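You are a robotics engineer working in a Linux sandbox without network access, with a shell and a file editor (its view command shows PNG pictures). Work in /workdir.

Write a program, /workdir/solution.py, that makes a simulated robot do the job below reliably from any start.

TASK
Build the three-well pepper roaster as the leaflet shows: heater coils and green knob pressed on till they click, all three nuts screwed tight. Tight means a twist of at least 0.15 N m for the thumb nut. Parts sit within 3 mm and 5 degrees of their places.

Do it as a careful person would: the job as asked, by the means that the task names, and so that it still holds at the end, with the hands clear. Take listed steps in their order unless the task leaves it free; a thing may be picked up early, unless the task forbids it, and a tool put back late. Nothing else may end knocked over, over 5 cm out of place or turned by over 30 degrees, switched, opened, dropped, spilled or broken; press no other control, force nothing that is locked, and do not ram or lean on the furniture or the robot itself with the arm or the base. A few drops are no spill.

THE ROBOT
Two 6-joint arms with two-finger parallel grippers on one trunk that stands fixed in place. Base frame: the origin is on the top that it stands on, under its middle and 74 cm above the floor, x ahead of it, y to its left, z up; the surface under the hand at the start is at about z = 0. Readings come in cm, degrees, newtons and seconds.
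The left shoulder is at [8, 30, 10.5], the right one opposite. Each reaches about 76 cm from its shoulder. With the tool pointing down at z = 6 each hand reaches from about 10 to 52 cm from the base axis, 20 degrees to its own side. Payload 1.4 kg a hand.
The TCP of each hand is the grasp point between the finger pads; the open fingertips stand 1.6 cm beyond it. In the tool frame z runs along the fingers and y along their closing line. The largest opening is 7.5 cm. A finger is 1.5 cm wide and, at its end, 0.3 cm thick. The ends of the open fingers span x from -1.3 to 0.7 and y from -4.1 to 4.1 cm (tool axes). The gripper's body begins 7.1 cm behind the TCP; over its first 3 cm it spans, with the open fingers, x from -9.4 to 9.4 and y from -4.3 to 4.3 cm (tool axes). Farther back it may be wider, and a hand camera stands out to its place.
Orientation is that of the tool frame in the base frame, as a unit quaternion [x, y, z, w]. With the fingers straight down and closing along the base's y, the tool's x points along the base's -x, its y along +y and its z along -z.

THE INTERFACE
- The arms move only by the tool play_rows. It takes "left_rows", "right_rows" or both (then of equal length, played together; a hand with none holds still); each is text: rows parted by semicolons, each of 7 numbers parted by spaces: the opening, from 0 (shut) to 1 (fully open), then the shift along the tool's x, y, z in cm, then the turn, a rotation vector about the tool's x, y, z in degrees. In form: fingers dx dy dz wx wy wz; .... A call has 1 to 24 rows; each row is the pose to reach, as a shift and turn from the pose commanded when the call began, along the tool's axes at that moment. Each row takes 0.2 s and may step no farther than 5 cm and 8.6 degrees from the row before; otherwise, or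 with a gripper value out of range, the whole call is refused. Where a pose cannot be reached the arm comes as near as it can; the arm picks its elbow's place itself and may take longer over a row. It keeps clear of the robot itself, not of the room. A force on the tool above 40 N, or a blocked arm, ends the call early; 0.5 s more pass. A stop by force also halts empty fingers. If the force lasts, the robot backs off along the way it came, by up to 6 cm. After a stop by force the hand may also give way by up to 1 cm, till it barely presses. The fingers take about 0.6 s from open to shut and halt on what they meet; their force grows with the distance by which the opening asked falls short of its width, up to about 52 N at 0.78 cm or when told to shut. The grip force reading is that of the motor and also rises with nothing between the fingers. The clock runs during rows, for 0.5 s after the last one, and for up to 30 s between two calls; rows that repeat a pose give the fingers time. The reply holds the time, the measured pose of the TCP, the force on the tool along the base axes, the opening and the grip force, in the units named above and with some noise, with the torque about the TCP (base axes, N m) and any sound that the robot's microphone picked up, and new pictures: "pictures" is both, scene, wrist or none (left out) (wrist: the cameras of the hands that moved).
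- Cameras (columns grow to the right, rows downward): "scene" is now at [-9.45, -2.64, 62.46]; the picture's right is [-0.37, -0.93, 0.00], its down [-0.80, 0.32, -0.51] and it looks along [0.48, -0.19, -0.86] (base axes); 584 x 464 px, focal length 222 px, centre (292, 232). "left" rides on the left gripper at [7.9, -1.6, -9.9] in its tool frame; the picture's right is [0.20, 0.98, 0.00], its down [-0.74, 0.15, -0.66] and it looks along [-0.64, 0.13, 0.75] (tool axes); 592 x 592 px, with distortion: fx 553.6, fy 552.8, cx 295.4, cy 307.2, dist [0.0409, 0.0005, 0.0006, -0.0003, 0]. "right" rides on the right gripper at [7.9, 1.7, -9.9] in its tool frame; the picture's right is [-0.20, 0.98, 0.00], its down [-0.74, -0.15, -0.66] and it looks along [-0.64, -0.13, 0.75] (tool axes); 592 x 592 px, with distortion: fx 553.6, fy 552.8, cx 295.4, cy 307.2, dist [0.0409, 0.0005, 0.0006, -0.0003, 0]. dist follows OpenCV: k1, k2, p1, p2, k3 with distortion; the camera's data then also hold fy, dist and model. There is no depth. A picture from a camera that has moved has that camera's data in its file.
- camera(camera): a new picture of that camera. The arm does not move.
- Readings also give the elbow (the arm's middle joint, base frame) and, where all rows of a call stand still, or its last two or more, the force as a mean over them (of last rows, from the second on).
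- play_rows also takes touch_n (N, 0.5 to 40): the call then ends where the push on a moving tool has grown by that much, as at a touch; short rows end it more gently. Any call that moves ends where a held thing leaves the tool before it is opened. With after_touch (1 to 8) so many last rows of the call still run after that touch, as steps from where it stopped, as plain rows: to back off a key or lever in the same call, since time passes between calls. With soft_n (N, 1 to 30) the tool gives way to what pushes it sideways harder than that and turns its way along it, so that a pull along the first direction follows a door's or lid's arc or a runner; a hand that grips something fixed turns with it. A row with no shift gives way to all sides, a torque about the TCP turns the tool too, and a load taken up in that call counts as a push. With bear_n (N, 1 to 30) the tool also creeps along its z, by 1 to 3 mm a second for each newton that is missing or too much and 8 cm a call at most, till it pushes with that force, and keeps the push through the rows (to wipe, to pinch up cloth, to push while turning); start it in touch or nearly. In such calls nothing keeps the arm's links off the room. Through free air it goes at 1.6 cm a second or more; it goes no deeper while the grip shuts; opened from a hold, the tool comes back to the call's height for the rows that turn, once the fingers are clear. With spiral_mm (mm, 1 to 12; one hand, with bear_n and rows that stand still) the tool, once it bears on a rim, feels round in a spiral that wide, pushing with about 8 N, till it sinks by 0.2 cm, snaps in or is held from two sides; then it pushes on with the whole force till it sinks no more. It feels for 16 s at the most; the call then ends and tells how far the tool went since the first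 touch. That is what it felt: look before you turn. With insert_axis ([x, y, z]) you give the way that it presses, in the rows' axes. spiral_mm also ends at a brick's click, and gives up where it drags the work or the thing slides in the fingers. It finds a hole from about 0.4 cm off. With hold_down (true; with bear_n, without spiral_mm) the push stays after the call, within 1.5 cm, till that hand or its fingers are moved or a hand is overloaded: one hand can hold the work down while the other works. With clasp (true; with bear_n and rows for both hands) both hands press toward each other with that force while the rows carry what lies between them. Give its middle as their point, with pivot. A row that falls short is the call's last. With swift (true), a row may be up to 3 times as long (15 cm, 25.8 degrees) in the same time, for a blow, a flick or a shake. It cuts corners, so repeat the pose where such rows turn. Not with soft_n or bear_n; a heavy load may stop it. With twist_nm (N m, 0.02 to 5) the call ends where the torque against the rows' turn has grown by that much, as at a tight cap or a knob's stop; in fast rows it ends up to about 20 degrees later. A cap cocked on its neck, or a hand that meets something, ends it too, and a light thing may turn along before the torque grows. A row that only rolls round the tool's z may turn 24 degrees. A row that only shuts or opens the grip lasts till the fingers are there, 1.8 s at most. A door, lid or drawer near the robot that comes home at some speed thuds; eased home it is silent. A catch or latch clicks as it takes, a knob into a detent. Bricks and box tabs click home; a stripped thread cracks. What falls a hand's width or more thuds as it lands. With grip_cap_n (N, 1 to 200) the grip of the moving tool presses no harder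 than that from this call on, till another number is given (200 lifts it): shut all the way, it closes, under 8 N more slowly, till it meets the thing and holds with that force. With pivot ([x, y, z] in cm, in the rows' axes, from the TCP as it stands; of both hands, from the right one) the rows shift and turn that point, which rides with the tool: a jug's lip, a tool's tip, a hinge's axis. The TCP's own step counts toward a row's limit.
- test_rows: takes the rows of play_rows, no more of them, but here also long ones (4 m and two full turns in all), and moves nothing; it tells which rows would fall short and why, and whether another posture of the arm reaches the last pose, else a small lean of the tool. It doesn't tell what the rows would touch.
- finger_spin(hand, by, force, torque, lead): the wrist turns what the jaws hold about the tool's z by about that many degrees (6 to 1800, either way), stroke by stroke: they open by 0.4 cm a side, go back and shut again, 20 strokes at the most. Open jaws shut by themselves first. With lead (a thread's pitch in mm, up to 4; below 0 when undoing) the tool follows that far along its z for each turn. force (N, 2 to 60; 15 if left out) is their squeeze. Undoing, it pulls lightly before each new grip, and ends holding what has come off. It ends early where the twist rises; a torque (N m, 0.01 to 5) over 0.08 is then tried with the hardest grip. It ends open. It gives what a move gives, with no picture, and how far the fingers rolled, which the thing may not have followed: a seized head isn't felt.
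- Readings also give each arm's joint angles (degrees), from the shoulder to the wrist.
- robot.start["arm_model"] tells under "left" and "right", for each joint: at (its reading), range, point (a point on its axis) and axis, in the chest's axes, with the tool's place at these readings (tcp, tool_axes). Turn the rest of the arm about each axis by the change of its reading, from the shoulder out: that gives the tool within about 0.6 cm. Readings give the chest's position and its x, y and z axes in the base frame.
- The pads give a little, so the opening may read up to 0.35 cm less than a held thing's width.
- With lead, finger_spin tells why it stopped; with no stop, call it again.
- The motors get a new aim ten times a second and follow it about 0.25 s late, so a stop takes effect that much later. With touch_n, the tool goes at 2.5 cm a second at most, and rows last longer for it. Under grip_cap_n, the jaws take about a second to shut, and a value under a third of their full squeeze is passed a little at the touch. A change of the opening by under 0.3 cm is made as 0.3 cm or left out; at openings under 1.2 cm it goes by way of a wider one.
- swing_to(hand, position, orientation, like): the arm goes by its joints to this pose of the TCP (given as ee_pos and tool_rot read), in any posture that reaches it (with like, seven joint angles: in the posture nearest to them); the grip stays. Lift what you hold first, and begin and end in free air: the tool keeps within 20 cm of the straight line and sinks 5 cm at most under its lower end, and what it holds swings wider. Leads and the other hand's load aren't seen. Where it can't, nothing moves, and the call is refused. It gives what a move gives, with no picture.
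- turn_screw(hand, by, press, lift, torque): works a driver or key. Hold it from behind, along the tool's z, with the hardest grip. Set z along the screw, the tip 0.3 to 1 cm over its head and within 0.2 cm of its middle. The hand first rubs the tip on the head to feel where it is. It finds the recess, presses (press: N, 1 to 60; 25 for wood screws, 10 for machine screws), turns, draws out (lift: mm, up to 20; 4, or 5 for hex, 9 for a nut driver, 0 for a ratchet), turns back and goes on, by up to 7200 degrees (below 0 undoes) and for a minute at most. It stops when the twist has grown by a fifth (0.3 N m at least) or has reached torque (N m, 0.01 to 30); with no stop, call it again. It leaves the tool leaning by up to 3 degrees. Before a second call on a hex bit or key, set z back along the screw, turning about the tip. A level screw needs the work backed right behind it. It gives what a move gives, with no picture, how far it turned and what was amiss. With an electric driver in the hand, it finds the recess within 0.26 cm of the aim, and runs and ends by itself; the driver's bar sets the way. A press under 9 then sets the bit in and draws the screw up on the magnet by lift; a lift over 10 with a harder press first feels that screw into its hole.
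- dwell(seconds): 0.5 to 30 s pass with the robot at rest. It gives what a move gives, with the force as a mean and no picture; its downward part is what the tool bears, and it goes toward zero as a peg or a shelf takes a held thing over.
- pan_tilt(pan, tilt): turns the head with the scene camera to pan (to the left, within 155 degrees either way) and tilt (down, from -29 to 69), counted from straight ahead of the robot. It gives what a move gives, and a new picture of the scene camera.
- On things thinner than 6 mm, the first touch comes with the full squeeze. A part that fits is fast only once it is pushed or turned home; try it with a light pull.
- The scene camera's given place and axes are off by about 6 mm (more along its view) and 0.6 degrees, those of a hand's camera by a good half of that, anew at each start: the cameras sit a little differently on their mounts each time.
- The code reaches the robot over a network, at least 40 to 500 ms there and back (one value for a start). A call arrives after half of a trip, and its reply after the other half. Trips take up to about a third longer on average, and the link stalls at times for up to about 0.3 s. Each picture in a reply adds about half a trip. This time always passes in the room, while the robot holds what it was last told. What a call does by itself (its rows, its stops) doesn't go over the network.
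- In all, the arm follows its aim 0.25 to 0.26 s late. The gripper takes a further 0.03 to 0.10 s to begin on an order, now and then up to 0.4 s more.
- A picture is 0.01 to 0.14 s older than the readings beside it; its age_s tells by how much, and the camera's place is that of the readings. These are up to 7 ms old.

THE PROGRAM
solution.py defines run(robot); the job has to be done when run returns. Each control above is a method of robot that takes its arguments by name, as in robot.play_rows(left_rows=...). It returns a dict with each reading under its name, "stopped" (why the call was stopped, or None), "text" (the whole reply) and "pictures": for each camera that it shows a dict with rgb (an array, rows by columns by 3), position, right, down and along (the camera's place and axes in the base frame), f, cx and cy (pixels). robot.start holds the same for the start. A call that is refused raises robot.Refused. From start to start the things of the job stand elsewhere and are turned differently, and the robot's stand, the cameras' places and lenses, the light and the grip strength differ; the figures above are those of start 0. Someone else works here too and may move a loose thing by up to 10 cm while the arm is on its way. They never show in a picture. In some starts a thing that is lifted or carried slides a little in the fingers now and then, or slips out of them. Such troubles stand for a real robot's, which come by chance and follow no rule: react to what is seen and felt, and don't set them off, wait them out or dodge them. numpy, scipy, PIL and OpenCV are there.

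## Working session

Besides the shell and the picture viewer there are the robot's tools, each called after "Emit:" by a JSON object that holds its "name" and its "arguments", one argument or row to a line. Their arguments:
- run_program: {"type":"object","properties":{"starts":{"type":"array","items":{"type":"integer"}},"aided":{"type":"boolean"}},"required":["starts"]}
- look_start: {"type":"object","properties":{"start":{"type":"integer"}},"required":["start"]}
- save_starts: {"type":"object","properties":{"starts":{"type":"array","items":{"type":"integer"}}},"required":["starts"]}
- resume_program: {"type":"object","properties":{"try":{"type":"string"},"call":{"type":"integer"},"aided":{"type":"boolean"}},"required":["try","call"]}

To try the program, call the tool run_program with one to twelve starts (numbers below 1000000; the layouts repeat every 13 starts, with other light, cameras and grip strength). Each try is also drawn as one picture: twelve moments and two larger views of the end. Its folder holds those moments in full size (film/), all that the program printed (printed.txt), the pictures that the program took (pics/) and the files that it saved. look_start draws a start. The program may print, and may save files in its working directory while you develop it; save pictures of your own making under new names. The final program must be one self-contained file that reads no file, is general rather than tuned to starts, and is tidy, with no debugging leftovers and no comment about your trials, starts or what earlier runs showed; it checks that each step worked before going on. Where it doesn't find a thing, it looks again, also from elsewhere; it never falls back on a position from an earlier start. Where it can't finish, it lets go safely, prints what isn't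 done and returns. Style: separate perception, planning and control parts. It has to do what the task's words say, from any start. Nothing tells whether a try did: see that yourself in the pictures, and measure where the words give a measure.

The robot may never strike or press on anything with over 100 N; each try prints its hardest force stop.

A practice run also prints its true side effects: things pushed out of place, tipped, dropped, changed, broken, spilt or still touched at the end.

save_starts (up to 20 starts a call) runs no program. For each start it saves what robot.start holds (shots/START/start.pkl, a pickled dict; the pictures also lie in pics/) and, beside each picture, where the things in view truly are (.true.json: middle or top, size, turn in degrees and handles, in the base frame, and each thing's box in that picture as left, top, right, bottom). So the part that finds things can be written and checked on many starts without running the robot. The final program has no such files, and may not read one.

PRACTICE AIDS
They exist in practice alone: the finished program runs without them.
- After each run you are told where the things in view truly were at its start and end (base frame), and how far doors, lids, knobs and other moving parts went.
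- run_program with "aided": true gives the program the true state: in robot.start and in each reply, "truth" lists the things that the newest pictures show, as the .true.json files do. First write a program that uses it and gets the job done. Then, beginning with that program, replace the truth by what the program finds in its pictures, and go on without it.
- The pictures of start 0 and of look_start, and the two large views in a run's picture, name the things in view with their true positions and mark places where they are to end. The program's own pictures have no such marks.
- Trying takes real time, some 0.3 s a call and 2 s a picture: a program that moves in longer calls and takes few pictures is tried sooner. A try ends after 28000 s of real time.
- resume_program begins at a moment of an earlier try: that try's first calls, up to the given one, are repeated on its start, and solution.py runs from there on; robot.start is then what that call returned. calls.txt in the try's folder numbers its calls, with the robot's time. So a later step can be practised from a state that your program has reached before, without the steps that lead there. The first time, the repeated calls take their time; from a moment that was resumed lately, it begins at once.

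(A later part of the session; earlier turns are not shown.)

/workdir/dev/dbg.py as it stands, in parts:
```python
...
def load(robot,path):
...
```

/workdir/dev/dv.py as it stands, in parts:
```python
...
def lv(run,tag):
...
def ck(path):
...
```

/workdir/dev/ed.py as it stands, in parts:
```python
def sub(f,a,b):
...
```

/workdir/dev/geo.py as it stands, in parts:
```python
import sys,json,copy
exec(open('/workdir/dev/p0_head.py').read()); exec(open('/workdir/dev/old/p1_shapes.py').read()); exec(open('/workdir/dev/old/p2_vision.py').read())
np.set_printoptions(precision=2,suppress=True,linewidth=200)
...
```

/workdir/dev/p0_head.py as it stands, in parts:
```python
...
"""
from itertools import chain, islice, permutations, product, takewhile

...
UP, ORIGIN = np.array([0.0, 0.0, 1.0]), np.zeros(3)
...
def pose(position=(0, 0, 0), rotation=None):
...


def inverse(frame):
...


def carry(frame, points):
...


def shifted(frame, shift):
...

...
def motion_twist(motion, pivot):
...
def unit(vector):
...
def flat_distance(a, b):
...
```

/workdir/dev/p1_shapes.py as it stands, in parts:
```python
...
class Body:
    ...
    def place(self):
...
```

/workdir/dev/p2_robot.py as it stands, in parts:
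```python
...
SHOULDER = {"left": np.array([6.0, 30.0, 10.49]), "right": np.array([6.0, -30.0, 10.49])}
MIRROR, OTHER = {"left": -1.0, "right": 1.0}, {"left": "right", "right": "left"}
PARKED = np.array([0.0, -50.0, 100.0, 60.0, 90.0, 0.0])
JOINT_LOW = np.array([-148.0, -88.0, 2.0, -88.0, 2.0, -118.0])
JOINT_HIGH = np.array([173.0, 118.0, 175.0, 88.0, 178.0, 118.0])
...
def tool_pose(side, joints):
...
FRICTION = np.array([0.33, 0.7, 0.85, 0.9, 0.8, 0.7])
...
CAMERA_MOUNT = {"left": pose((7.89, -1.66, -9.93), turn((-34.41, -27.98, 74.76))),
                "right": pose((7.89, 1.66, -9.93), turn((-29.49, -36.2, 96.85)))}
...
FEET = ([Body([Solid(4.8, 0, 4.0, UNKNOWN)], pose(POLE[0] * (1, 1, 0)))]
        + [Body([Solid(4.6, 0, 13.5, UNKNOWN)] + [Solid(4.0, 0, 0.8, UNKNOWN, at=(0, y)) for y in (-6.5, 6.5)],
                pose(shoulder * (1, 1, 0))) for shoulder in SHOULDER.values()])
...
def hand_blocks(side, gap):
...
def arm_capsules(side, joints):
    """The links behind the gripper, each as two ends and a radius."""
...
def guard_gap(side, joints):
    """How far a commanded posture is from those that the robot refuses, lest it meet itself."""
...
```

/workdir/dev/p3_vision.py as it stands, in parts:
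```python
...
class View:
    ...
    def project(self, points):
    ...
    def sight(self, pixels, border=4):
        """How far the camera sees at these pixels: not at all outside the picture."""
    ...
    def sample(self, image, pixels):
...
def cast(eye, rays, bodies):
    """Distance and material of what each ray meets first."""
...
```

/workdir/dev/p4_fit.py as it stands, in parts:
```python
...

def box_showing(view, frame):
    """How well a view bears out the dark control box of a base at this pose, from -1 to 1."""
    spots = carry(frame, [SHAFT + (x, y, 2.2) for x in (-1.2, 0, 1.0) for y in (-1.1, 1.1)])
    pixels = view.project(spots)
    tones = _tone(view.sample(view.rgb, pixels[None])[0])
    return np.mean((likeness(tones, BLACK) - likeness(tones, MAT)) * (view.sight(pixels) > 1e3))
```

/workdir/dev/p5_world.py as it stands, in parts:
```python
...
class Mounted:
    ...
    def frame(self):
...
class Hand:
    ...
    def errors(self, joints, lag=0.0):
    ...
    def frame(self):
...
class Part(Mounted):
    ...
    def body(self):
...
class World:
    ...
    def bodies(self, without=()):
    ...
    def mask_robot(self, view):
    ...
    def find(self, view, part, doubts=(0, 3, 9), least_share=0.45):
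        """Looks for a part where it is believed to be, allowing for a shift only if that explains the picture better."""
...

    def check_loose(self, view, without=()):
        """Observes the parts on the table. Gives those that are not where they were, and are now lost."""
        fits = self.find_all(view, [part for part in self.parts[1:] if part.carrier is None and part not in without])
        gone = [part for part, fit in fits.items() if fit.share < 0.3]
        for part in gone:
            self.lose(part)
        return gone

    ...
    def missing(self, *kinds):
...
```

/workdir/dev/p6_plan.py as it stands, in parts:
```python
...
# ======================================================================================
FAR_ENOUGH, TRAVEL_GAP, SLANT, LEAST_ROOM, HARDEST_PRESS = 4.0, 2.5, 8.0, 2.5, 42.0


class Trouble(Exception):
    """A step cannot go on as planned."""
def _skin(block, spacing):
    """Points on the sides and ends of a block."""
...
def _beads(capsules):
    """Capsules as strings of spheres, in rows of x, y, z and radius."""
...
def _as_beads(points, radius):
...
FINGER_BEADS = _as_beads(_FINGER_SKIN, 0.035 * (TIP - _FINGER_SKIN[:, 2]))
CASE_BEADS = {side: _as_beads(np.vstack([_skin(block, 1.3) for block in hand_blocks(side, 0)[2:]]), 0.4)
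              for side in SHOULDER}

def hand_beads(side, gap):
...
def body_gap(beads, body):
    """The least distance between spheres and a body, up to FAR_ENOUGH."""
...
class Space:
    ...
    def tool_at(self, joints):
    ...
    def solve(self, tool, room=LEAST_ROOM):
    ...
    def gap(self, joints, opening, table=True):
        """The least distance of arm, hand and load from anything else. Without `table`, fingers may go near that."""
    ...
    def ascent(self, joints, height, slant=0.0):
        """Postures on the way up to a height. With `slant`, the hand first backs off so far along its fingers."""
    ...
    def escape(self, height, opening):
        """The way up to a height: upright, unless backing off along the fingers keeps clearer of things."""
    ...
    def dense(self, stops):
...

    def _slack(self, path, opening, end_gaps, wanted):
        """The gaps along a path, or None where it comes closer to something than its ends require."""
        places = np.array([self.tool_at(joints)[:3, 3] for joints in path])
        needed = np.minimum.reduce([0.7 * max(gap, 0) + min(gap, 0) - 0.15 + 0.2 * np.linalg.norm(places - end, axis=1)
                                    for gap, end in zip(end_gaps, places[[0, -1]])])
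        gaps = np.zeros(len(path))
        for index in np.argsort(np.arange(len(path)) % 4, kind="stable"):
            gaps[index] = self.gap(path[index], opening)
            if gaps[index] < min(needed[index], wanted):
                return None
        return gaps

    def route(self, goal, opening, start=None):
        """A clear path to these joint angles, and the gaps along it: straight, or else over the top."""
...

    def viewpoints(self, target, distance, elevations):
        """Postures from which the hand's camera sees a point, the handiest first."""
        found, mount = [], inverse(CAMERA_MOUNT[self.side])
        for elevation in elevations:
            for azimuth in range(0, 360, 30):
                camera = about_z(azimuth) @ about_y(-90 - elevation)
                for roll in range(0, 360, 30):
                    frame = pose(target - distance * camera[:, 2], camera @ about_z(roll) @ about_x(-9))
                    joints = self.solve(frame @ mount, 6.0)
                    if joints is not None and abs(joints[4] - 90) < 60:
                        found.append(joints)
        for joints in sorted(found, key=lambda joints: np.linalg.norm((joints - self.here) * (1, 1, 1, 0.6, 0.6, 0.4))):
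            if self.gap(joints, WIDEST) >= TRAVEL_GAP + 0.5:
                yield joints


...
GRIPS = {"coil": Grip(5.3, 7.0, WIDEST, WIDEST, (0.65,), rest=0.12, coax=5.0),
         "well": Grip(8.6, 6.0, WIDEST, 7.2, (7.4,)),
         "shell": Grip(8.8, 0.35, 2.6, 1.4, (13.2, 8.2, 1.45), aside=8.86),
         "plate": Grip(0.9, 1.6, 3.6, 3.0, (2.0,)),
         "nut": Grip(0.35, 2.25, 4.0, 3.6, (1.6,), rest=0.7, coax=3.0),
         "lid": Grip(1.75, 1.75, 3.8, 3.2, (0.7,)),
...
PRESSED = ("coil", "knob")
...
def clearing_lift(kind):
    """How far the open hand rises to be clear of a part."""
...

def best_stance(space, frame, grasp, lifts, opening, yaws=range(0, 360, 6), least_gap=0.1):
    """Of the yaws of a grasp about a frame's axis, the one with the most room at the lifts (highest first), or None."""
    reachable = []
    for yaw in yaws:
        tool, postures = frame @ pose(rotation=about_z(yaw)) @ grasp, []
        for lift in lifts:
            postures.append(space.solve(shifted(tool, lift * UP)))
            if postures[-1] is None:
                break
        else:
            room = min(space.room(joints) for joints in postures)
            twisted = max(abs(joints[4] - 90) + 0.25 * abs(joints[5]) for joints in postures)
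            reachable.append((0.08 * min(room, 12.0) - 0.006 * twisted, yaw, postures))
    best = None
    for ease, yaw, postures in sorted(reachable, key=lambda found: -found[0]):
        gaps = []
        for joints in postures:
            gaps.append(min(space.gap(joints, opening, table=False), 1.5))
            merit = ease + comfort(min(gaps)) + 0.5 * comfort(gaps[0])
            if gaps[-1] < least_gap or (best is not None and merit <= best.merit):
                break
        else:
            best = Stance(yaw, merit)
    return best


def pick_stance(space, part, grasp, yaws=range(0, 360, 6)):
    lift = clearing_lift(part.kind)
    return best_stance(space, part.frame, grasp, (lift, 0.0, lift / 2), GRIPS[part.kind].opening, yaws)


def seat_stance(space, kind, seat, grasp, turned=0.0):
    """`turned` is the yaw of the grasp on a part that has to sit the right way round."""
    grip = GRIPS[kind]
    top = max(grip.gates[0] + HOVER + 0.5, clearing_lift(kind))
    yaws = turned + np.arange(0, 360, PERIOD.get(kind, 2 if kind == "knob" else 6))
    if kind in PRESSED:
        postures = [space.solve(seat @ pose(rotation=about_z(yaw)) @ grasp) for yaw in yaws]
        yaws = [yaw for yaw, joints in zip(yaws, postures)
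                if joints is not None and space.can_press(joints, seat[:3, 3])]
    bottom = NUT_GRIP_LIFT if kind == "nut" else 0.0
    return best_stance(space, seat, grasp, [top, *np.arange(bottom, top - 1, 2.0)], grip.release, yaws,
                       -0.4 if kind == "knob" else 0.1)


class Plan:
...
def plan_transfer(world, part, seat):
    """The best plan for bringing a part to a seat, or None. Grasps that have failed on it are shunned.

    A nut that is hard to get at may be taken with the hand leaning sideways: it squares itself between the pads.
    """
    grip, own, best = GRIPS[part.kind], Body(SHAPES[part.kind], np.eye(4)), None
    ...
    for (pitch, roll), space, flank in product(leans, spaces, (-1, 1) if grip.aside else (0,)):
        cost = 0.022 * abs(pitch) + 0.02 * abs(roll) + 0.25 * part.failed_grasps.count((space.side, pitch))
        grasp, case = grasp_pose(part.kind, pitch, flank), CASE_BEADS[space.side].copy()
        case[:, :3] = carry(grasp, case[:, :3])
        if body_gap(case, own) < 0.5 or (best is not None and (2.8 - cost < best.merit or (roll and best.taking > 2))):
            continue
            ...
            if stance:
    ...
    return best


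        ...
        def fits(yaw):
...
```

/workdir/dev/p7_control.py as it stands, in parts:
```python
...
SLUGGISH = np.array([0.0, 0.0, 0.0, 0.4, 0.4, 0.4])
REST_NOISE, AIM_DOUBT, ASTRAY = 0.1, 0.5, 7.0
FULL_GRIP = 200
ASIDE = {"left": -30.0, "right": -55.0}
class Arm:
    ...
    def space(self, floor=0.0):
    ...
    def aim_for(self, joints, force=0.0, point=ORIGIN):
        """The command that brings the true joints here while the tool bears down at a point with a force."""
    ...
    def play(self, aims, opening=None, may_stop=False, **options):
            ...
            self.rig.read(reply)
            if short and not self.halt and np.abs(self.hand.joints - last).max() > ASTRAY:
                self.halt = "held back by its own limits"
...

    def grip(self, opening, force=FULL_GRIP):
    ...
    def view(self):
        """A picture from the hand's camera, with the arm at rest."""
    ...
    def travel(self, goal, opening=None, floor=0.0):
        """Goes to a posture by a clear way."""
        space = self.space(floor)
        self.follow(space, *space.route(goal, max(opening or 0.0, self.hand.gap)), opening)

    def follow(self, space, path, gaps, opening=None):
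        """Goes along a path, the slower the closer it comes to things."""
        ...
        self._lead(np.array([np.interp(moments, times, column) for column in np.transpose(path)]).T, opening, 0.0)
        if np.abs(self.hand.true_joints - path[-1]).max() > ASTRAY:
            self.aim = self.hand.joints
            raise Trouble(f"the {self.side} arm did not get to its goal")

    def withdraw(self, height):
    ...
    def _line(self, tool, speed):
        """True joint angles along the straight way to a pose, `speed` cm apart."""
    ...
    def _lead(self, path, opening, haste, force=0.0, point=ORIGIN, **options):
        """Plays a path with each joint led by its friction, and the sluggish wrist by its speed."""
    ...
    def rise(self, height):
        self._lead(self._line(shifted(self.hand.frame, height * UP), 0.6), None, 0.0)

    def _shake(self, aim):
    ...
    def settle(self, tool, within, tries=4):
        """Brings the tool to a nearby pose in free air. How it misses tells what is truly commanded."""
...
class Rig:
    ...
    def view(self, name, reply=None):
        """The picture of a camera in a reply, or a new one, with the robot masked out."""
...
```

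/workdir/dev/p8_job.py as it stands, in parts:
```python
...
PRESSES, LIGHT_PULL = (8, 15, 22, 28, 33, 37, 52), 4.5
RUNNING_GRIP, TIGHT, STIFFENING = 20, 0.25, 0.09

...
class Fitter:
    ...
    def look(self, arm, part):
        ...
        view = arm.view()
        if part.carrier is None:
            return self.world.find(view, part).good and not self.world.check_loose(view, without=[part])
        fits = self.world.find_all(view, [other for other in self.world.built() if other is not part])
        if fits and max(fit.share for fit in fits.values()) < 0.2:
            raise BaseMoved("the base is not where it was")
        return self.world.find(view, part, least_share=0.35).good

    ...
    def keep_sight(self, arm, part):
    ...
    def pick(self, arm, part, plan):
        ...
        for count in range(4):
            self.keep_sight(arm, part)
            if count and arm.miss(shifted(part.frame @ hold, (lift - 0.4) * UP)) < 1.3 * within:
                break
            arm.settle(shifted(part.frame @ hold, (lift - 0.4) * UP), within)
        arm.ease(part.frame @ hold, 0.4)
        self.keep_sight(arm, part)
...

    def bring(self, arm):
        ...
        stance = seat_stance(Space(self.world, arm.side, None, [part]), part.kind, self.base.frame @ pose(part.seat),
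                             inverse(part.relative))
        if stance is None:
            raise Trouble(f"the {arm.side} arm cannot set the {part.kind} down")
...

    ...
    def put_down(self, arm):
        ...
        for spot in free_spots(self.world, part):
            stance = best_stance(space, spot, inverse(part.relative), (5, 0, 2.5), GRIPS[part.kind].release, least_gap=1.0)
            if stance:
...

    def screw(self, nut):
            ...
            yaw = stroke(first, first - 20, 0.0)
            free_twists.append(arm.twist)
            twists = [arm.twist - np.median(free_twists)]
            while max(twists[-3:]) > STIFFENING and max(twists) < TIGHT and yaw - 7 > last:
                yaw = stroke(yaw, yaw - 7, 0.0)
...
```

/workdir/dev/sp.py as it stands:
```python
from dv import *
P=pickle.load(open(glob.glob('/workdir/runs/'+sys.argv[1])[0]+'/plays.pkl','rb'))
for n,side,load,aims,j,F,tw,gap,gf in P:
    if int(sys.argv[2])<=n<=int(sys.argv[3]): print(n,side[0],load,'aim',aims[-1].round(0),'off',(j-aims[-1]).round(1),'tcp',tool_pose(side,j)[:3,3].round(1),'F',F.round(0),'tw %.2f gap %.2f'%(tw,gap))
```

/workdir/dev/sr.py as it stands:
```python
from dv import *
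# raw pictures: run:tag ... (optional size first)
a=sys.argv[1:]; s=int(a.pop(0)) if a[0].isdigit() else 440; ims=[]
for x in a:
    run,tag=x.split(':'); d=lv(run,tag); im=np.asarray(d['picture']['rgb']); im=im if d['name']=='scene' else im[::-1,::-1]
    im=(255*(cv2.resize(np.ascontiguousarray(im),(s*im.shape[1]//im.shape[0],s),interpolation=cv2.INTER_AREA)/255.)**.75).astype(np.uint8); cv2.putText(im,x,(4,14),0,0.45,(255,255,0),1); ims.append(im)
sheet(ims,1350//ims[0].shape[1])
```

```bash
cd /workdir/dev; python sp.py 028_start11 921 927 | cut -c1-130; python sp.py 028_start11 326 331 | cut -c1-130; grep -B3 "no clear way" ../runs/028_start11/log.txt ../runs/028_start8/log.txt -h | cut -c1-110;  grep -B4 -m2 "no clear way" ../runs/028_start12/log.txt | cut -c1-110;  cat > /tmp/t.py <<'E'
import sys; sys.path.insert(0,'/workdir/dev')
from dv import *
for r in ('028_start11/ck_trouble890*','028_start8/ck_trouble668*','028_start12/ck_trouble449*'):
    j=ck(r); W=j.world
    for s,a in j.arms.items():
        sp=a.space(); print(r,s,sp.here.round(0),'gap %.2f'%sp.gap(sp.here,a.hand.gap),'guard %.1f'%guard_gap(s,a.hand.joints),'park gap %.2f'%sp.gap(np.r_[ASIDE[s],PARKED[1:]],a.hand.gap),[p.kind for p in W.missing()],np.round(W.bounds))
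E
python /tmp/t.py
```

```text
921 l None aim [ 79.   8. 120.  54. 108. -77.] off [-0.1  0.4 -0.1 -0.1 -0.1 -0.2] tcp [20.   5.6  4.1] F [ 0. -1. -1.] tw -0.03 g
922 l None aim [ 79.   6. 116.  60. 108. -77.] off [ 0.1  0.9  0.8 -0.7 -0.1  0.1] tcp [20.   5.6  6.2] F [-1.  0. -2.] tw -0.04 g
923 l None aim [ 79.   6. 116.  60. 108. -77.] off [ 0.1  0.8  0.8 -0.5 -0.   0. ] tcp [20.   5.7  6.2] F [ 0.  0. -3.] tw 0.02 ga
924 l None aim [ 88.  -6.  89.  85. 114. -68.] off [-0.2  0.5  0.7  0.2 -0.7 -0.3] tcp [17.5  5.  23.8] F [ 1.  1. -3.] tw -0.06 g
926 l None aim [-30. -50. 101.  58.  88.   3.] off [ 0.2  0.4 -0.9  1.2  0.5 -0.9] tcp [22.  38.4 36. ] F [ 1. -2.  4.] tw 0.05 ga
326 l None aim [45. 11. 80. 52. 87.  1.] off [ 2.2 -1.   1.   1.2  1.1  1.1] tcp [33.9 -0.8 20.4] F [-3.  4. -2.] tw 0.05 gap 4.02
327 l None aim [45. 11. 80. 52. 87.  1.] off [ 2.1 -1.   1.   0.9  0.9  1. ] tcp [34.  -0.9 20.5] F [-3.  4. -4.] tw 0.08 gap 4.02
329 l None aim [44.  9. 90. 45. 88.  2.] off [ 2.6 -0.9 -0.4 -0.2 -0.1  0.8] tcp [34.  -1.3 17.8] F [-1.  1.  1.] tw -0.02 gap 4.0
330 l None aim [44.  9. 90. 45. 88.  2.] off [ 1.2 -0.8 -0.5 -0.  -2.6  0.7] tcp [34.2 -1.1 17.8] F [-3. -1.  5.] tw 0.00 gap 3.99
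331 l None aim [44.  9. 90. 45. 88.  2.] off [ 1.1 -0.8 -0.4 -0.2 -2.8  0.7] tcp [34.2 -1.1 17.8] F [-5. -2.  7.] tw 0.02 gap 3.98
     889_scene knob 0.95/47 [-0.31 -0.03  0.76 -0.07 -1.36 -0.  ]
[890 t=2411] pick knob [13.45  3.68] right pitch -20 yaw -220 roll 0 merit 2.4 1.6
  [890 t=2411] recover knob []
the right arm has no clear way
--
     668_scene knob 0.94/50 [-0.14 -0.03  0.33  0.15 -0.77 -0.  ]
[668 t=1840] pick nut [  7.46 -10.21] left pitch 21 yaw -97 roll 0 merit 2.8 1.9
  [668 t=1840] recover nut [(3.63, [27.0, 6.1, 18.5])]
the left arm has no clear way
     447_right nut 0.40/28! [ 0.09 -0.24 -0.05 -0.09  0.13  0.01]
     447_right nut 0.84/45 [ 1.58  0.2  -0.1   0.08 -0.17  0.05]
[447 t=1230] pick nut [ 21.71 -37.1 ] right pitch 14 yaw -41 roll 0 merit 2.2 1.9
  [447 t=1230] recover nut [(7.48, [17.9, -43.3, 17.3])]
the right arm has no clear way
--
     449_scene lid 0.89/58 [-0.36 -0.01  0.76  0.1  -0.43  0.  ]
     449_scene knob 0.91/43 [-0.17  0.07  0.4  -0.42 -0.32 -0.  ]
[449 t=1246] pick nut [ 21.72 -37.1 ] right pitch 14 yaw -41 roll 0 merit 2.2 1.7
  [449 t=1246] recover nut [(7.48, [19.9, -45.4, 23.8])]
the right arm has no clear way
028_start11/ck_trouble890* left [-32. -50. 100.  60.  89.   0.] gap 4.00 guard 11.9 park gap 4.00 [] [ 47.  63. -75.]
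028_start11/ck_trouble890* right [-54. -50. 100.  60.  91.   0.] gap 1.65 guard 11.1 park gap 1.46 [] [ 47.  63. -75.]
028_start8/ck_trouble668* left [ 50.   6.  84.  74. 104.  42.] gap 1.53 guard 16.6 park gap 4.00 [] [ 50.  62. -75.]
028_start8/ck_trouble668* right [-58. -50. 101.  60.  89.   0.] gap 0.88 guard 11.4 park gap 1.46 [] [ 50.  62. -75.]
028_start12/ck_trouble449* left [-31. -50. 100.  60.  91.   1.] gap 4.00 guard 10.8 park gap 4.00 [] [ 50.  50. -86.]
028_start12/ck_trouble449* right [ -8. -25. 113.  87. 129. -75.] gap 4.00 guard 10.0 park gap 1.46 [] [ 50.  50. -86.]
```

```bash
cd /workdir/dev; cat > /tmp/t.py <<'E'
import sys; sys.path.insert(0,'/workdir/dev')
from dv import *
def worst(sp,j,op):
    o=[]; B=sp.bodies
    for b in B:
        sp.bodies=[b]; o.append((round(sp.gap(j,op),1),b.place.round(0).tolist()))
    sp.bodies=[]; o.append((round(sp.gap(j,op),1),'other')); sp.bodies=B; return min(o[::-1],key=lambda x:x[0])
f=sorted(glob.glob('/workdir/runs/028_start11/ck_knob*'))[0]; j=ck(f[14:]); a=j.arms['left']; sp=a.space()
for sl in (0,SLANT):
    path=sp.dense(sp.ascent(sp.here,24,sl)); print([round(float(sp.gap(q,3.2)),1) for q in path], path[-1].round(0))
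print([(q.round(0).tolist(),worst(sp,q,3.2)) for q in sp.escape(24,3.2)[2:12:4]])
for r,kind in (('028_start11/ck_trouble890*','knob'),('028_start8/ck_trouble668*','nut'),('028_start12/ck_trouble449*','nut')):
    j=ck(r); W=j.world; p=[p for p in W.parts if p.kind==kind and p.failed_grasps and not p.seated][0]; p.failed_grasps.pop()
    pl=plan_transfer(W,p,W.base.frame@pose(p.seat)); a=j.arms[pl.side]; sp=a.space(); l=clearing_lift(kind); G=GRIPS[kind]
    g=[q for q in [sp.solve(shifted(p.frame@pl.hold,x*UP),0.5) for x in (l+3,l+1.5,l)] if q is not None][0]
    op=max(G.opening,a.hand.gap); print(r,pl.side,p.place,g.round(0),'goal',worst(sp,g,op),[worst(sp,q,op) for q in sp.ascent(g,20)[1:5]],[sp.gap(q,G.opening).round(1) if 0 else round(float(sp.gap(q,G.opening)),1) for q in sp.ascent(g,20)])
    try: sp.route(g,op); print('ok')
    except Trouble: print('fails')
E
python /tmp/t.py
```

```text
[0.7, 1.2, 1.2, 1.2, 1.2, 1.2, 1.2, 1.0, 1.6, 2.8, 3.4, 4.0, 4.0, 4.0, 4.0, 4.0] [ 81.  -4.  90.  86. 114. -77.]
[0.7, 1.6, 1.9, 2.2, 2.6, 2.9, 3.3, 3.6, 3.6, 3.7, 3.7, 4.0, 4.0, 4.0, 4.0, 4.0, 4.0, 4.0, 4.0] [ 87.  -5.  90.  85. 115. -71.]
[([80.0, 6.0, 114.0, 65.0, 109.0, -78.0], (np.float64(1.9), [32.0, 5.0, 2.0])), ([83.0, 6.0, 106.0, 75.0, 109.0, -75.0], (np.float64(3.3), [32.0, 5.0, 2.0])), ([84.0, 5.0, 98.0, 83.0, 109.0, -73.0], (np.float64(3.7), [32.0, 5.0, 13.0]))]
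028_start11/ck_trouble890* right [13.45  3.68  0.01] [ 89.  35.  77.  81. 104. -50.] goal (np.float64(0.2), 'other') [(np.float64(0.4), 'other'), (np.float64(0.4), 'other'), (np.float64(0.4), 'other'), (np.float64(0.7), 'other')] [1.7, 1.9, 1.9, 2.0, 2.1]
fails
028_start8/ck_trouble668* left [  7.46 -10.21  -0.  ] [ 86.  20.  94.  46.  85. -10.] goal (np.float64(0.7), 'other') [(np.float64(-0.5), 'other'), (np.float64(-1.2), 'other'), (np.float64(-1.0), 'other'), (np.float64(-0.5), 'other')] [0.7, -0.5, -1.2, -1.0, -0.5]
fails
028_start12/ck_trouble449* right [ 21.72 -37.1   -0.  ] [-25. -26. 137.  57.  94.  15.] goal (np.float64(-0.5), [30.0, -25.0, 13.0]) [(np.float64(-0.2), [30.0, -25.0, 13.0]), (np.float64(1.0), [30.0, -25.0, 13.0]), (np.float64(2.0), [30.0, -25.0, 13.0]), (4.0, 'other')] [0.5, 1.3, 2.6, 3.5, 4.0]
fails
```

```bash
cd /workdir/dev; python sp.py 028_start11 904 920 | awk 'NR%2' | cut -c1-125; grep -A12 "pick knob" ../runs/028_start11/log.txt | grep "pick knob" | cut -c1-100; grep -h "leant\|rammed\|struck" ../runs/*/log.txt | head -5; ls ../runs/028_start11/film | tr '\n' ' '; sed -n '922,927p' ../runs/028_start11/calls.txt | tr '\n' ';'
```

```text
904 l knob aim [ 79.   3. 109.  70. 109. -77.] off [-0.3  1.4 -0.7  0.4 -0.9  0.9] tcp [20.1  5.5 10.8] F [ 1. -4.  1.] tw 0.
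907 l knob aim [ 79.   6. 117.  59. 108. -77.] off [ 0.1 -0.1  0.1  0.3 -0.   0.2] tcp [20.   5.8  6.2] F [ 1.  3. -1.] tw -0
909 l knob aim [ 79.   7. 118.  57. 108. -77.] off [-0.1 -0.1 -0.   0.   0.   0.1] tcp [20.   5.6  5.6] F [-1.  1. -1.] tw -0
911 l knob aim [ 79.   7. 118.  57. 108. -77.] off [ 0.   0.1 -0.1 -0.1 -0.1 -0. ] tcp [20.   5.5  5.5] F [ 1.  1. -1.] tw 0.
913 l knob aim [ 79.   7. 118.  57. 108. -76.] off [-0.  -0.  -0.  -0.  -0.   0.1] tcp [20.   5.6  5.6] F [ 0.  2. -1.] tw 0.
915 l knob aim [ 79.   8. 120.  55. 108. -77.] off [ 0.1  0.1  0.3 -0.3 -0.  -0.1] tcp [19.9  5.6  4.3] F [ 0.  1. -1.] tw -0
917 l knob aim [ 79.  11. 123.  53. 100. -77.] off [ 0.  -2.5 -2.2  1.1  7.5  0.2] tcp [19.8  5.6  4. ] F [-0.  0. 13.] tw 0.
919 l knob aim [ 79.  13. 125.  52.  92. -77.] off [ 0.  -4.4 -4.1  2.2 14.4  0.3] tcp [19.7  5.6  3.7] F [-1. -0. 23.] tw 0.
[890 t=2411] pick knob [13.45  3.68] right pitch -20 yaw -220 roll 0 merit 2.4 1.6
[891 t=2411] pick knob [13.44  3.68] left pitch -20 yaw -82 roll 0 merit 2.8 1.6
  [924 t=2511] the left forearm leant on something, up to 18 N
00_0s.png 01_102s.png 02_251s.png 03_557s.png 04_807s.png 05_1219s.png 06_1612s.png 07_2003s.png 08_2047s.png 09_2205s.png 10_2368s.png 11_2519s.png 922 2506.5 s play_rows;923 2507.3 s play_rows;924 2511.3 s play_rows;925 2516.1 s play_rows;926 2518.5 s play_rows;927 2518.6 s camera;
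```

```bash
cd /workdir/dev; python - <<'E'
import cv2,numpy as np
a=[cv2.imread('/workdir/runs/028_start11/film/'+f) for f in ('08_2047s.png','11_2519s.png')]
print(a[0].shape); cv2.imwrite('/tmp/m1.png',np.hstack([cv2.resize(x,None,fx=660/x.shape[1],fy=660/x.shape[1],interpolation=cv2.INTER_AREA) for x in a]))
E
```

```text
(400, 640, 3)
```

View /tmp/m1.png

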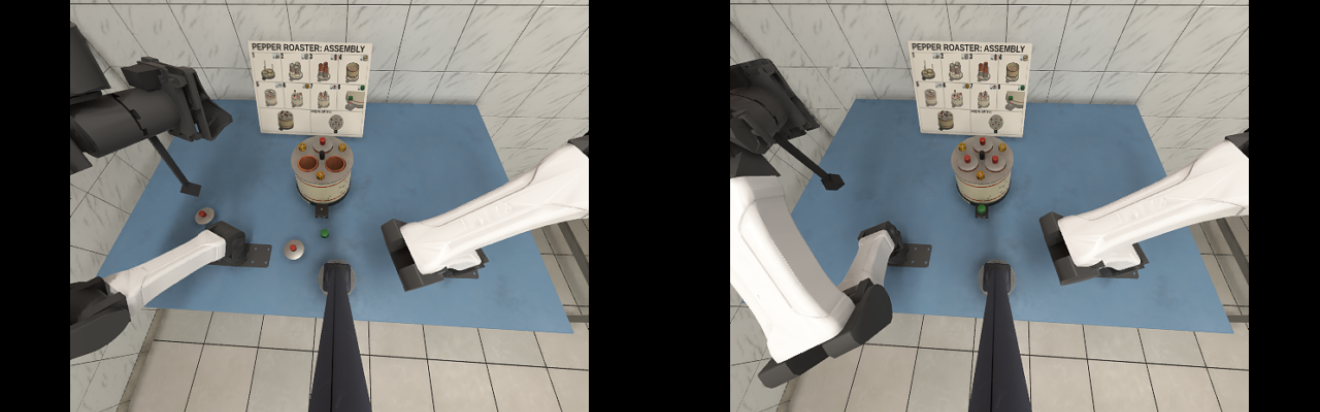

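```bash
cd /workdir/dev; cat > /tmp/t.py <<'E'
import sys; sys.path.insert(0,'/workdir/dev')
from dv import *
for st in (11,0,7,8):
  f=sorted(glob.glob('/workdir/runs/028_start%d/ck_knob*'%st))[0]; j=ck(f[14:]); W=j.world
  P=pickle.load(open('/workdir/runs/028_start%d/plays.pkl'%st,'rb')); E=[p for p in P if p[2]=='knob']; n,side,_,aims,q,F,*_=max(E,key=lambda p:p[5][2])
  h=W.hands[side]; h.joints=q; h.lag=q-aims[-1]; T=h.frame; tj=h.true_joints
  groups={'fingers':hand_beads(side,2.6)[len(CASE_BEADS[side]):],'case':CASE_BEADS[side].copy()}
  for g in groups.values(): g[:,:3]=carry(T,g[:,:3])
  for k,c in enumerate(arm_capsules(side,tj)[2:]): groups['cap%d'%(k+2)]=_beads([c]) if '_beads' in globals() else __import__('dv')._beads([c])
  print(st,n,F,(h.true_joints-q).round(1),{k:min((round(float(body_gap(g,p.body)),1),p.kind) for p in W.parts if p.kind!='knob') for k,g in groups.items()},'cam',(T@CAMERA_MOUNT[side])[:3,3].round(1), 'feet',{k:round(float(min(body_gap(g,b) for b in FEET)),1) for k,g in groups.items() if min(body_gap(g,b) for b in FEET)<4})
E
python /tmp/t.py
```

```text
11 919 [-0.8 -0.4 22.7] [-0.3  0.  -0.1  1.2  2.4 -2.1] {'fingers': (0.4, 'base'), 'case': (0.4, 'nut'), 'cap2': (4.0, 'base'), 'cap3': (4.0, 'base'), 'cap4': (4.0, 'base'), 'cap5': (4.0, 'base'), 'cap6': (2.4, 'nut')} cam [23.6  8.  16.4] feet {}
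0 1125 [-0.2  0.  23.1] [-1.   0.5  0.4  3.1 -0.4  0.5] {'fingers': (0.3, 'shell'), 'case': (0.5, 'shell'), 'cap2': (4.0, 'base'), 'cap3': (4.0, 'base'), 'cap4': (4.0, 'base'), 'cap5': (4.0, 'base'), 'cap6': (4.0, 'base')} cam [ 18.5 -27.6  17.2] feet {}
7 1161 [-0.2  0.2 19.7] [ 0.3 -0.1  0.2 -0.5 -1.2  2.8] {'fingers': (0.7, 'base'), 'case': (0.9, 'shell'), 'cap2': (4.0, 'base'), 'cap3': (4.0, 'base'), 'cap4': (4.0, 'base'), 'cap5': (4.0, 'base'), 'cap6': (4.0, 'base')} cam [ 17.7 -25.9  17.3] feet {}
8 1177 [-0.8  1.3 29.5] [-0.1  0.  -0.1 -0.2  0.2 -0.4] {'fingers': (0.4, 'base'), 'case': (0.5, 'nut'), 'cap2': (4.0, 'base'), 'cap3': (4.0, 'base'), 'cap4': (4.0, 'base'), 'cap5': (4.0, 'base'), 'cap6': (1.9, 'nut')} cam [26.   3.  16.4] feet {}
```

```bash
cd /workdir/dev; python - <<'E'
from ed import *
# ---- robot
sub('p2_robot.py','PARKED = np.array([0.0, -50.0, 100.0, 60.0, 90.0, 0.0])','PARKED = np.array([0.0, -43.0, 98.0, 65.0, 90.0, 0.0])')
# ---- perception
sub('p4_fit.py','''def box_showing(''','''def mat_showing(view, body, others):
    """The share of a body's visible surface at which the picture shows the blue mat instead."""
    middle = carry(body.frame, UP * body.height / 2)
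    steps = np.linspace(-1, 1, 41) * np.hypot(body.radius, body.height / 2)
    targets = middle + (steps[:, None, None] * view.frame[:3, 0] + steps[None, :, None] * view.frame[:3, 1]).reshape(-1, 3)
    rays, pixels = unit(targets - view.eye), view.project(targets)
    distance, material = cast(view.eye, rays, [body])
    shown = (~np.isin(material, (MAT, UNKNOWN, STEEL, SHADE)) & (distance < cast(view.eye, rays, others)[0])
             & (view.sight(pixels) > distance))
    red, green, blue = view.sample(view.rgb, pixels[None])[0].T
    return ((blue > 1.25 * red) & (blue > 1.05 * green))[shown].mean() if shown.any() else 0.0


def box_showing(''')
sub('p5_world.py','''        gone = [part for part, fit in fits.items() if fit.share < 0.3]''','''        gone = [part for part, fit in fits.items()
                if fit.share < 0.3 and mat_showing(view, part.body, self.bodies(without=[part])) > 0.15]''')
sub('p5_world.py','''    def check_loose(''','''    def is_there(self, view, part):
        """Observes a part on the table. A faint outline is excused where no mat shows in its place."""
        fit = self.find(view, part)
        if fit.good or mat_showing(view, part.body, self.bodies(without=[part])) > 0.08:
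            return fit.good
        return self.find(view, part, (0,), 0.3).good

    def check_loose(''')
# ---- planning
sub('p6_plan.py','''CASE_BEADS = {side: _as_beads(np.vstack([_skin(block, 1.3) for block in hand_blocks(side, 0)[2:]]), 0.4)
              for side in SHOULDER}''','''CASE_BEADS = {side: np.vstack([_as_beads(_skin(block, 1.3), margin) for block, margin in zip(hand_blocks(side, 0)[2:], (0.4, 1.2))])
              for side in SHOULDER}''')
between('p6_plan.py','    def _slack(','    def viewpoints(','''    def _slack(self, path, opening, needed):
        """The gaps along a path, or None where one is less than needed."""
        gaps = np.zeros(len(path))
        for index in np.argsort(np.arange(len(path)) % 4, kind="stable"):
            gaps[index] = self.gap(path[index], opening)
            if gaps[index] < needed(path[index]):
                return None
        return gaps

    def _plain_paths(self, start, goal, slants):
        """The straight way, and those over the top at rising heights, at last with the arm drawn in."""
        lowest = min(self.tool_at(joints)[2, 3] for joints in (start, goal))
        tops = [0.0] + [top for top in (8, 12, 16, 20, 24, 28, 33, 39) if top > lowest]
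        for folded, top, slant in product((False, True), tops, product(*slants)):
            up, down = self.ascent(start, top, slant[0]), self.ascent(goal, top, slant[1])[::-1]
            between = [np.r_[end[0], PARKED[1:5], end[5]] for end in (up[-1], down[0])] if folded else []
            yield self.dense(up + between + down)

    def _winding_path(self, start, goal, clear):
        """Grows a tree of clear steps from each end till the two meet, and straightens the way through them."""
        chance, trees = np.random.default_rng(0), [[[start]], [[goal]]]

        def grow(tree, target, most):
            branch = min(tree, key=lambda stops: np.linalg.norm((stops[-1] - target) * JOINT_WEIGHTS))
            steps = list(takewhile(clear, self.dense([branch[-1], target])[1:most]))
            tree += [branch + [steps[-1]]] if steps else []
            return branch + steps[-1:]

        for count in range(300):
            one, other = trees[count % 2], trees[1 - count % 2]
            target = one[chance.integers(len(one))][-1] + chance.normal(0, chance.choice((5, 20)), 6) / JOINT_WEIGHTS
            half = grow(one, np.clip(target, JOINT_LOW + 8, JOINT_HIGH - 8), 8)
            rest = grow(other, half[-1], None)
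            if np.allclose(half[-1], rest[-1]):
                stops = (half + rest[-2::-1])[::-1 if count % 2 else 1]
                for index in range(len(stops) - 2, 0, -1):
                    if all(map(clear, self.dense([stops[index - 1], stops[index + 1]]))):
                        del stops[index]
                return self.dense(stops)
        raise Trouble(f"the {self.side} arm has no clear way")

    def route(self, goal, opening):
        """A clear path to these joint angles, and the gaps along it. Near its ends it may come as close as they do."""
        ends = [(self.tool_at(joints)[:3, 3], self.gap(joints, opening)) for joints in (self.here, goal)]

        def needed(joints):
            place = self.tool_at(joints)[:3, 3]
            return min(wanted, *(min(0.7 * gap, gap) - 0.15 + 0.2 * np.linalg.norm(place - end) for end, gap in ends))

        slants = [(0.0, SLANT) if gap < 1.5 else (0.0,) for _, gap in ends]
        margins = (TRAVEL_GAP, 1.6, 1.0, 0.6)
        for wanted, paths in zip(margins, tee(self._plain_paths(self.here, goal, slants), len(margins))):
            for path in paths:
                gaps = self._slack(path, opening, needed)
                if gaps is not None:
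                    return path, gaps
        wanted = 1.0
        path = self._winding_path(self.here, goal, lambda joints: self.gap(joints, opening) >= needed(joints))
        return path, np.array([self.gap(joints, opening) for joints in path])

''')
sub('p6_plan.py','np.linalg.norm((joints - self.here) * (1, 1, 1, 0.6, 0.6, 0.4))','np.linalg.norm((joints - self.here) * JOINT_WEIGHTS)')
sub('p6_plan.py','''HARDEST_PRESS = 4.0, 2.5, 8.0, 2.5, 42.0
''','''HARDEST_PRESS = 4.0, 2.5, 8.0, 2.5, 42.0
JOINT_WEIGHTS = np.array([1.0, 1.0, 1.0, 0.6, 0.6, 0.4])
''')
sub('p0_head.py','product, takewhile','product, takewhile, tee')
sub('p6_plan.py','''def seat_stance(space, kind, seat, grasp, turned=0.0):
    """`turned` is the yaw of the grasp on a part that has to sit the right way round."""''','''def seat_stance(space, kind, seat, grasp, turned=0.0, least_gap=0.05):
    """`turned` is the yaw of the grasp on a part that has to sit the right way round."""''')
sub('p6_plan.py','''                       -0.4 if kind == "knob" else 0.1)''','''                       least_gap - 0.45 * (kind == "knob"))''')
sub('p6_plan.py','''def best_stance(space, frame, grasp, lifts, opening, yaws=range(0, 360, 6), least_gap=0.1):''','''def best_stance(space, frame, grasp, lifts, opening, yaws, least_gap):''')
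sub('p6_plan.py','''            postures.append(space.solve(shifted(tool, lift * UP)))''','''            postures.append(space.solve(shifted(tool, lift * UP), LEAST_ROOM if least_gap > 0 else 1.0))''')
sub('p6_plan.py','''GRIPS[part.kind].opening, yaws)''','''GRIPS[part.kind].opening, yaws, 0.1)''')
sub('p6_plan.py','''        cost = 0.022 * abs(pitch) + 0.02 * abs(roll) + 0.25 * part.failed_grasps.count((space.side, pitch))
''','''        cost = 0.022 * abs(pitch) + 0.02 * abs(roll) + 0.25 * part.failed_grasps.count((space.side, pitch))
        cost += 0.04 * max(pitch - 30, 0) * (part.kind in PRESSED)
''')
sub('p8_job.py','''                             inverse(part.relative))
        if stance is None:''','''                             inverse(part.relative), least_gap=-0.3)
        if stance is None:''')
sub('p8_job.py','GRIPS[part.kind].release, least_gap=1.0)','GRIPS[part.kind].release, range(0, 360, 6), 1.0)')
# ---- control
sub('p7_control.py','''        space = self.space(floor)
        self.follow(space, *space.route(goal, max(opening or 0.0, self.hand.gap)), opening)''','''        space = self.space(floor)
        if opening is not None and opening < self.hand.gap - 0.3 and space.gap(space.here, opening) > 1.0:
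            self.grip(opening)
        self.follow(space, *space.route(goal, max(opening or 0.0, self.hand.gap)), opening)''')
sub('p7_control.py','''        if np.abs(self.hand.true_joints - path[-1]).max() > ASTRAY:
            self.aim = self.hand.joints
            raise Trouble(f"the {self.side} arm did not get to its goal")
''','''        self._revise_aim()
        if self._astray(path[-1] - self.hand.errors(path[-1])):
            raise Trouble(f"the {self.side} arm did not get to its goal")

    def _astray(self, joints):
        """Whether the tool is far from where these readings would have it."""
        miss = motion_twist(inverse(tool_pose(self.side, joints)) @ tool_pose(self.side, self.hand.joints), ORIGIN)
        return (np.linalg.norm(miss.reshape(2, 3), axis=1) > ASTRAY).any()

    def _revise_aim(self):
        """In free air the joints rest within their friction of the command, so a belief beyond that is wrong."""
        resting = self.aim_for(self.hand.true_joints)
        beyond = np.abs(self.aim - resting) > 1.25 * FRICTION + 0.25
        self.aim = np.where(beyond, resting + np.clip(self.aim - resting, -FRICTION, FRICTION), self.aim)
        self.doubt = AIM_DOUBT if beyond.any() else self.doubt
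''')
sub('p7_control.py','np.abs(self.hand.joints - last).max() > ASTRAY:','self._astray(last):')
sub('p7_control.py','REST_NOISE, AIM_DOUBT, ASTRAY = 0.1, 0.5, 7.0','REST_NOISE, AIM_DOUBT, ASTRAY = 0.1, 0.5, (4.0, 10.0)')
sub('p7_control.py','''        self._lead(self._line(shifted(self.hand.frame, height * UP), 0.6), None, 0.0)
''','''        """Goes straight up, and makes up for it once where the hand falls short."""
        tool = shifted(self.hand.frame, height * UP)
        for _ in range(2):
            self._lead(self._line(tool, 0.6), None, 0.0)
            self._revise_aim()
            if self.hand.frame[2, 3] > tool[2, 3] - 0.45:
                break
''')
# ---- job
sub('p8_job.py','''        if part.carrier is None:
            return self.world.find(view, part).good and not self.world.check_loose(view, without=[part])
''','''        if part.carrier is None:
            seen = self.world.is_there(view, part)
            if seen and self.world.check_loose(view, without=[part]):
                raise Trouble(f"something beside the {part.kind} has been moved")
            return seen
''')
sub('p8_job.py','''        self.keep_sight(arm, part)
        if arm.miss(part.frame @ hold) > 0.4:
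            raise''','''        self.keep_sight(arm, part)
        if arm.miss(part.frame @ hold) > 0.25 and arm.hand.frame[2, 3] < (part.frame @ hold)[2, 3] + 0.5:
            arm.settle(part.frame @ hold, 0.2, tries=2)
        if arm.miss(part.frame @ hold) > 0.45:
            raise''')
sub('p8_job.py','''            free_twists.append(arm.twist)
            twists = [arm.twist - np.median(free_twists)]
''','''            free_twists.append(min(arm.twist, WRIST_FRICTION))
            twists = [arm.twist - np.median(free_twists)]
''')
sub('p8_job.py','RUNNING_GRIP, TIGHT, STIFFENING = 20, 0.25, 0.09','RUNNING_GRIP, TIGHT, STIFFENING, WRIST_FRICTION = 20, 0.25, 0.09, 0.15')
E
cat > /tmp/t.py <<'E'
import sys; sys.path.insert(0,'/workdir/dev')
from dv import *
import dv
j=ck('028_start8/ck_trouble668*'); W=j.world; p=[p for p in W.parts if p.kind=='nut' and p.failed_grasps and not p.seated][0]; a=j.arms['left']; sp=a.space()
t0=time.time(); path,g=sp.route(np.array([86,20,94,46,85,-10.]),4.0); print(len(path),g.round(1),time.time()-t0)
for a in '028_start0:045:lid:14,15 028_start0:063:lid:9.7,1.5 028_start0:810:lid:9.7,1.5 028_start2:856:lid:20.8,-8.7 028_start7:099:lid:18,2 028_start7:1080:knob:14,-21 028_start8:813:lid:18,23.5 028_start8:1022:knob:15,4 028_start8:1056:knob:15,4 028_start11:761:lid:8,12 028_start11:015:coil:30.3,20 028_start7:487:nut:15.7,-48 028_start12:437:nut:21.7,-43.5 028_start12:625:nut:11,-44 028_start6:060:lid:27,-1 028_start12:605:knob:16,-13 028_start9:209:lid:18.6,2'.split():
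    run,tag,kind,xy=a.split(':'); d=lv(run,tag); W=d['world']; v=W.view(d['name'],d['picture']); W.mask_robot(v)
    p=min([p for p in W.parts if p.kind==kind and p.known],key=lambda p:flat_distance(p.place,eval(xy))); f=W.find(v,p,least_share=2)
    print(a[4:],d['name'][0],'%.2f/%d mat %.2f'%(f.share,f.count,mat_showing(v,p.body,W.bodies([p]))),W.is_there(v,p),end=' | ')
E
python /tmp/t.py
```

```text
38 [1.6 1.4 1.4 1.5 1.7 2.  2.5 3.1 3.6 3.9 4.  4.  4.  4.  4.  4.  4.  4.  4.  4.  4.  4.  4.  4.  4.  4.  4.  4.  4.  4.  3.8 3.4 3.1 2.7 2.1 1.5 1.2 1. ] 2.232680559158325
start0:045:lid:14,15 r 0.76/30 mat 0.01 True | start0:063:lid:9.7,1.5 r 0.27/13 mat 0.17 False | start0:810:lid:9.7,1.5 r 0.69/142 mat 0.00 True | start2:856:lid:20.8,-8.7 r 0.26/58 mat 0.00 False | start7:099:lid:18,2 r 0.92/28 mat 0.00 True | start7:1080:knob:14,-21 r 0.44/41 mat 0.01 True | start8:813:lid:18,23.5 l 0.46/37 mat 0.01 True | start8:1022:knob:15,4 r 0.38/36 mat 0.01 True | start8:1056:knob:15,4 r 0.41/31 mat 0.06 True | start11:761:lid:8,12 l 0.65/132 mat 0.00 True | start11:015:coil:30.3,20 l 0.04/10 mat 0.30 False | start7:487:nut:15.7,-48 r 0.00/0 mat 1.00 False | start12:437:nut:21.7,-43.5 r 0.00/0 mat 1.00 False | start12:625:nut:11,-44 r 0.34/39 mat 0.02 True | start6:060:lid:27,-1 r 0.30/12 mat 0.02 True | start12:605:knob:16,-13 l 0.24/8 mat 0.11 False | start9:209:lid:18.6,2 r 0.48/12 mat 0.00 True | 
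```

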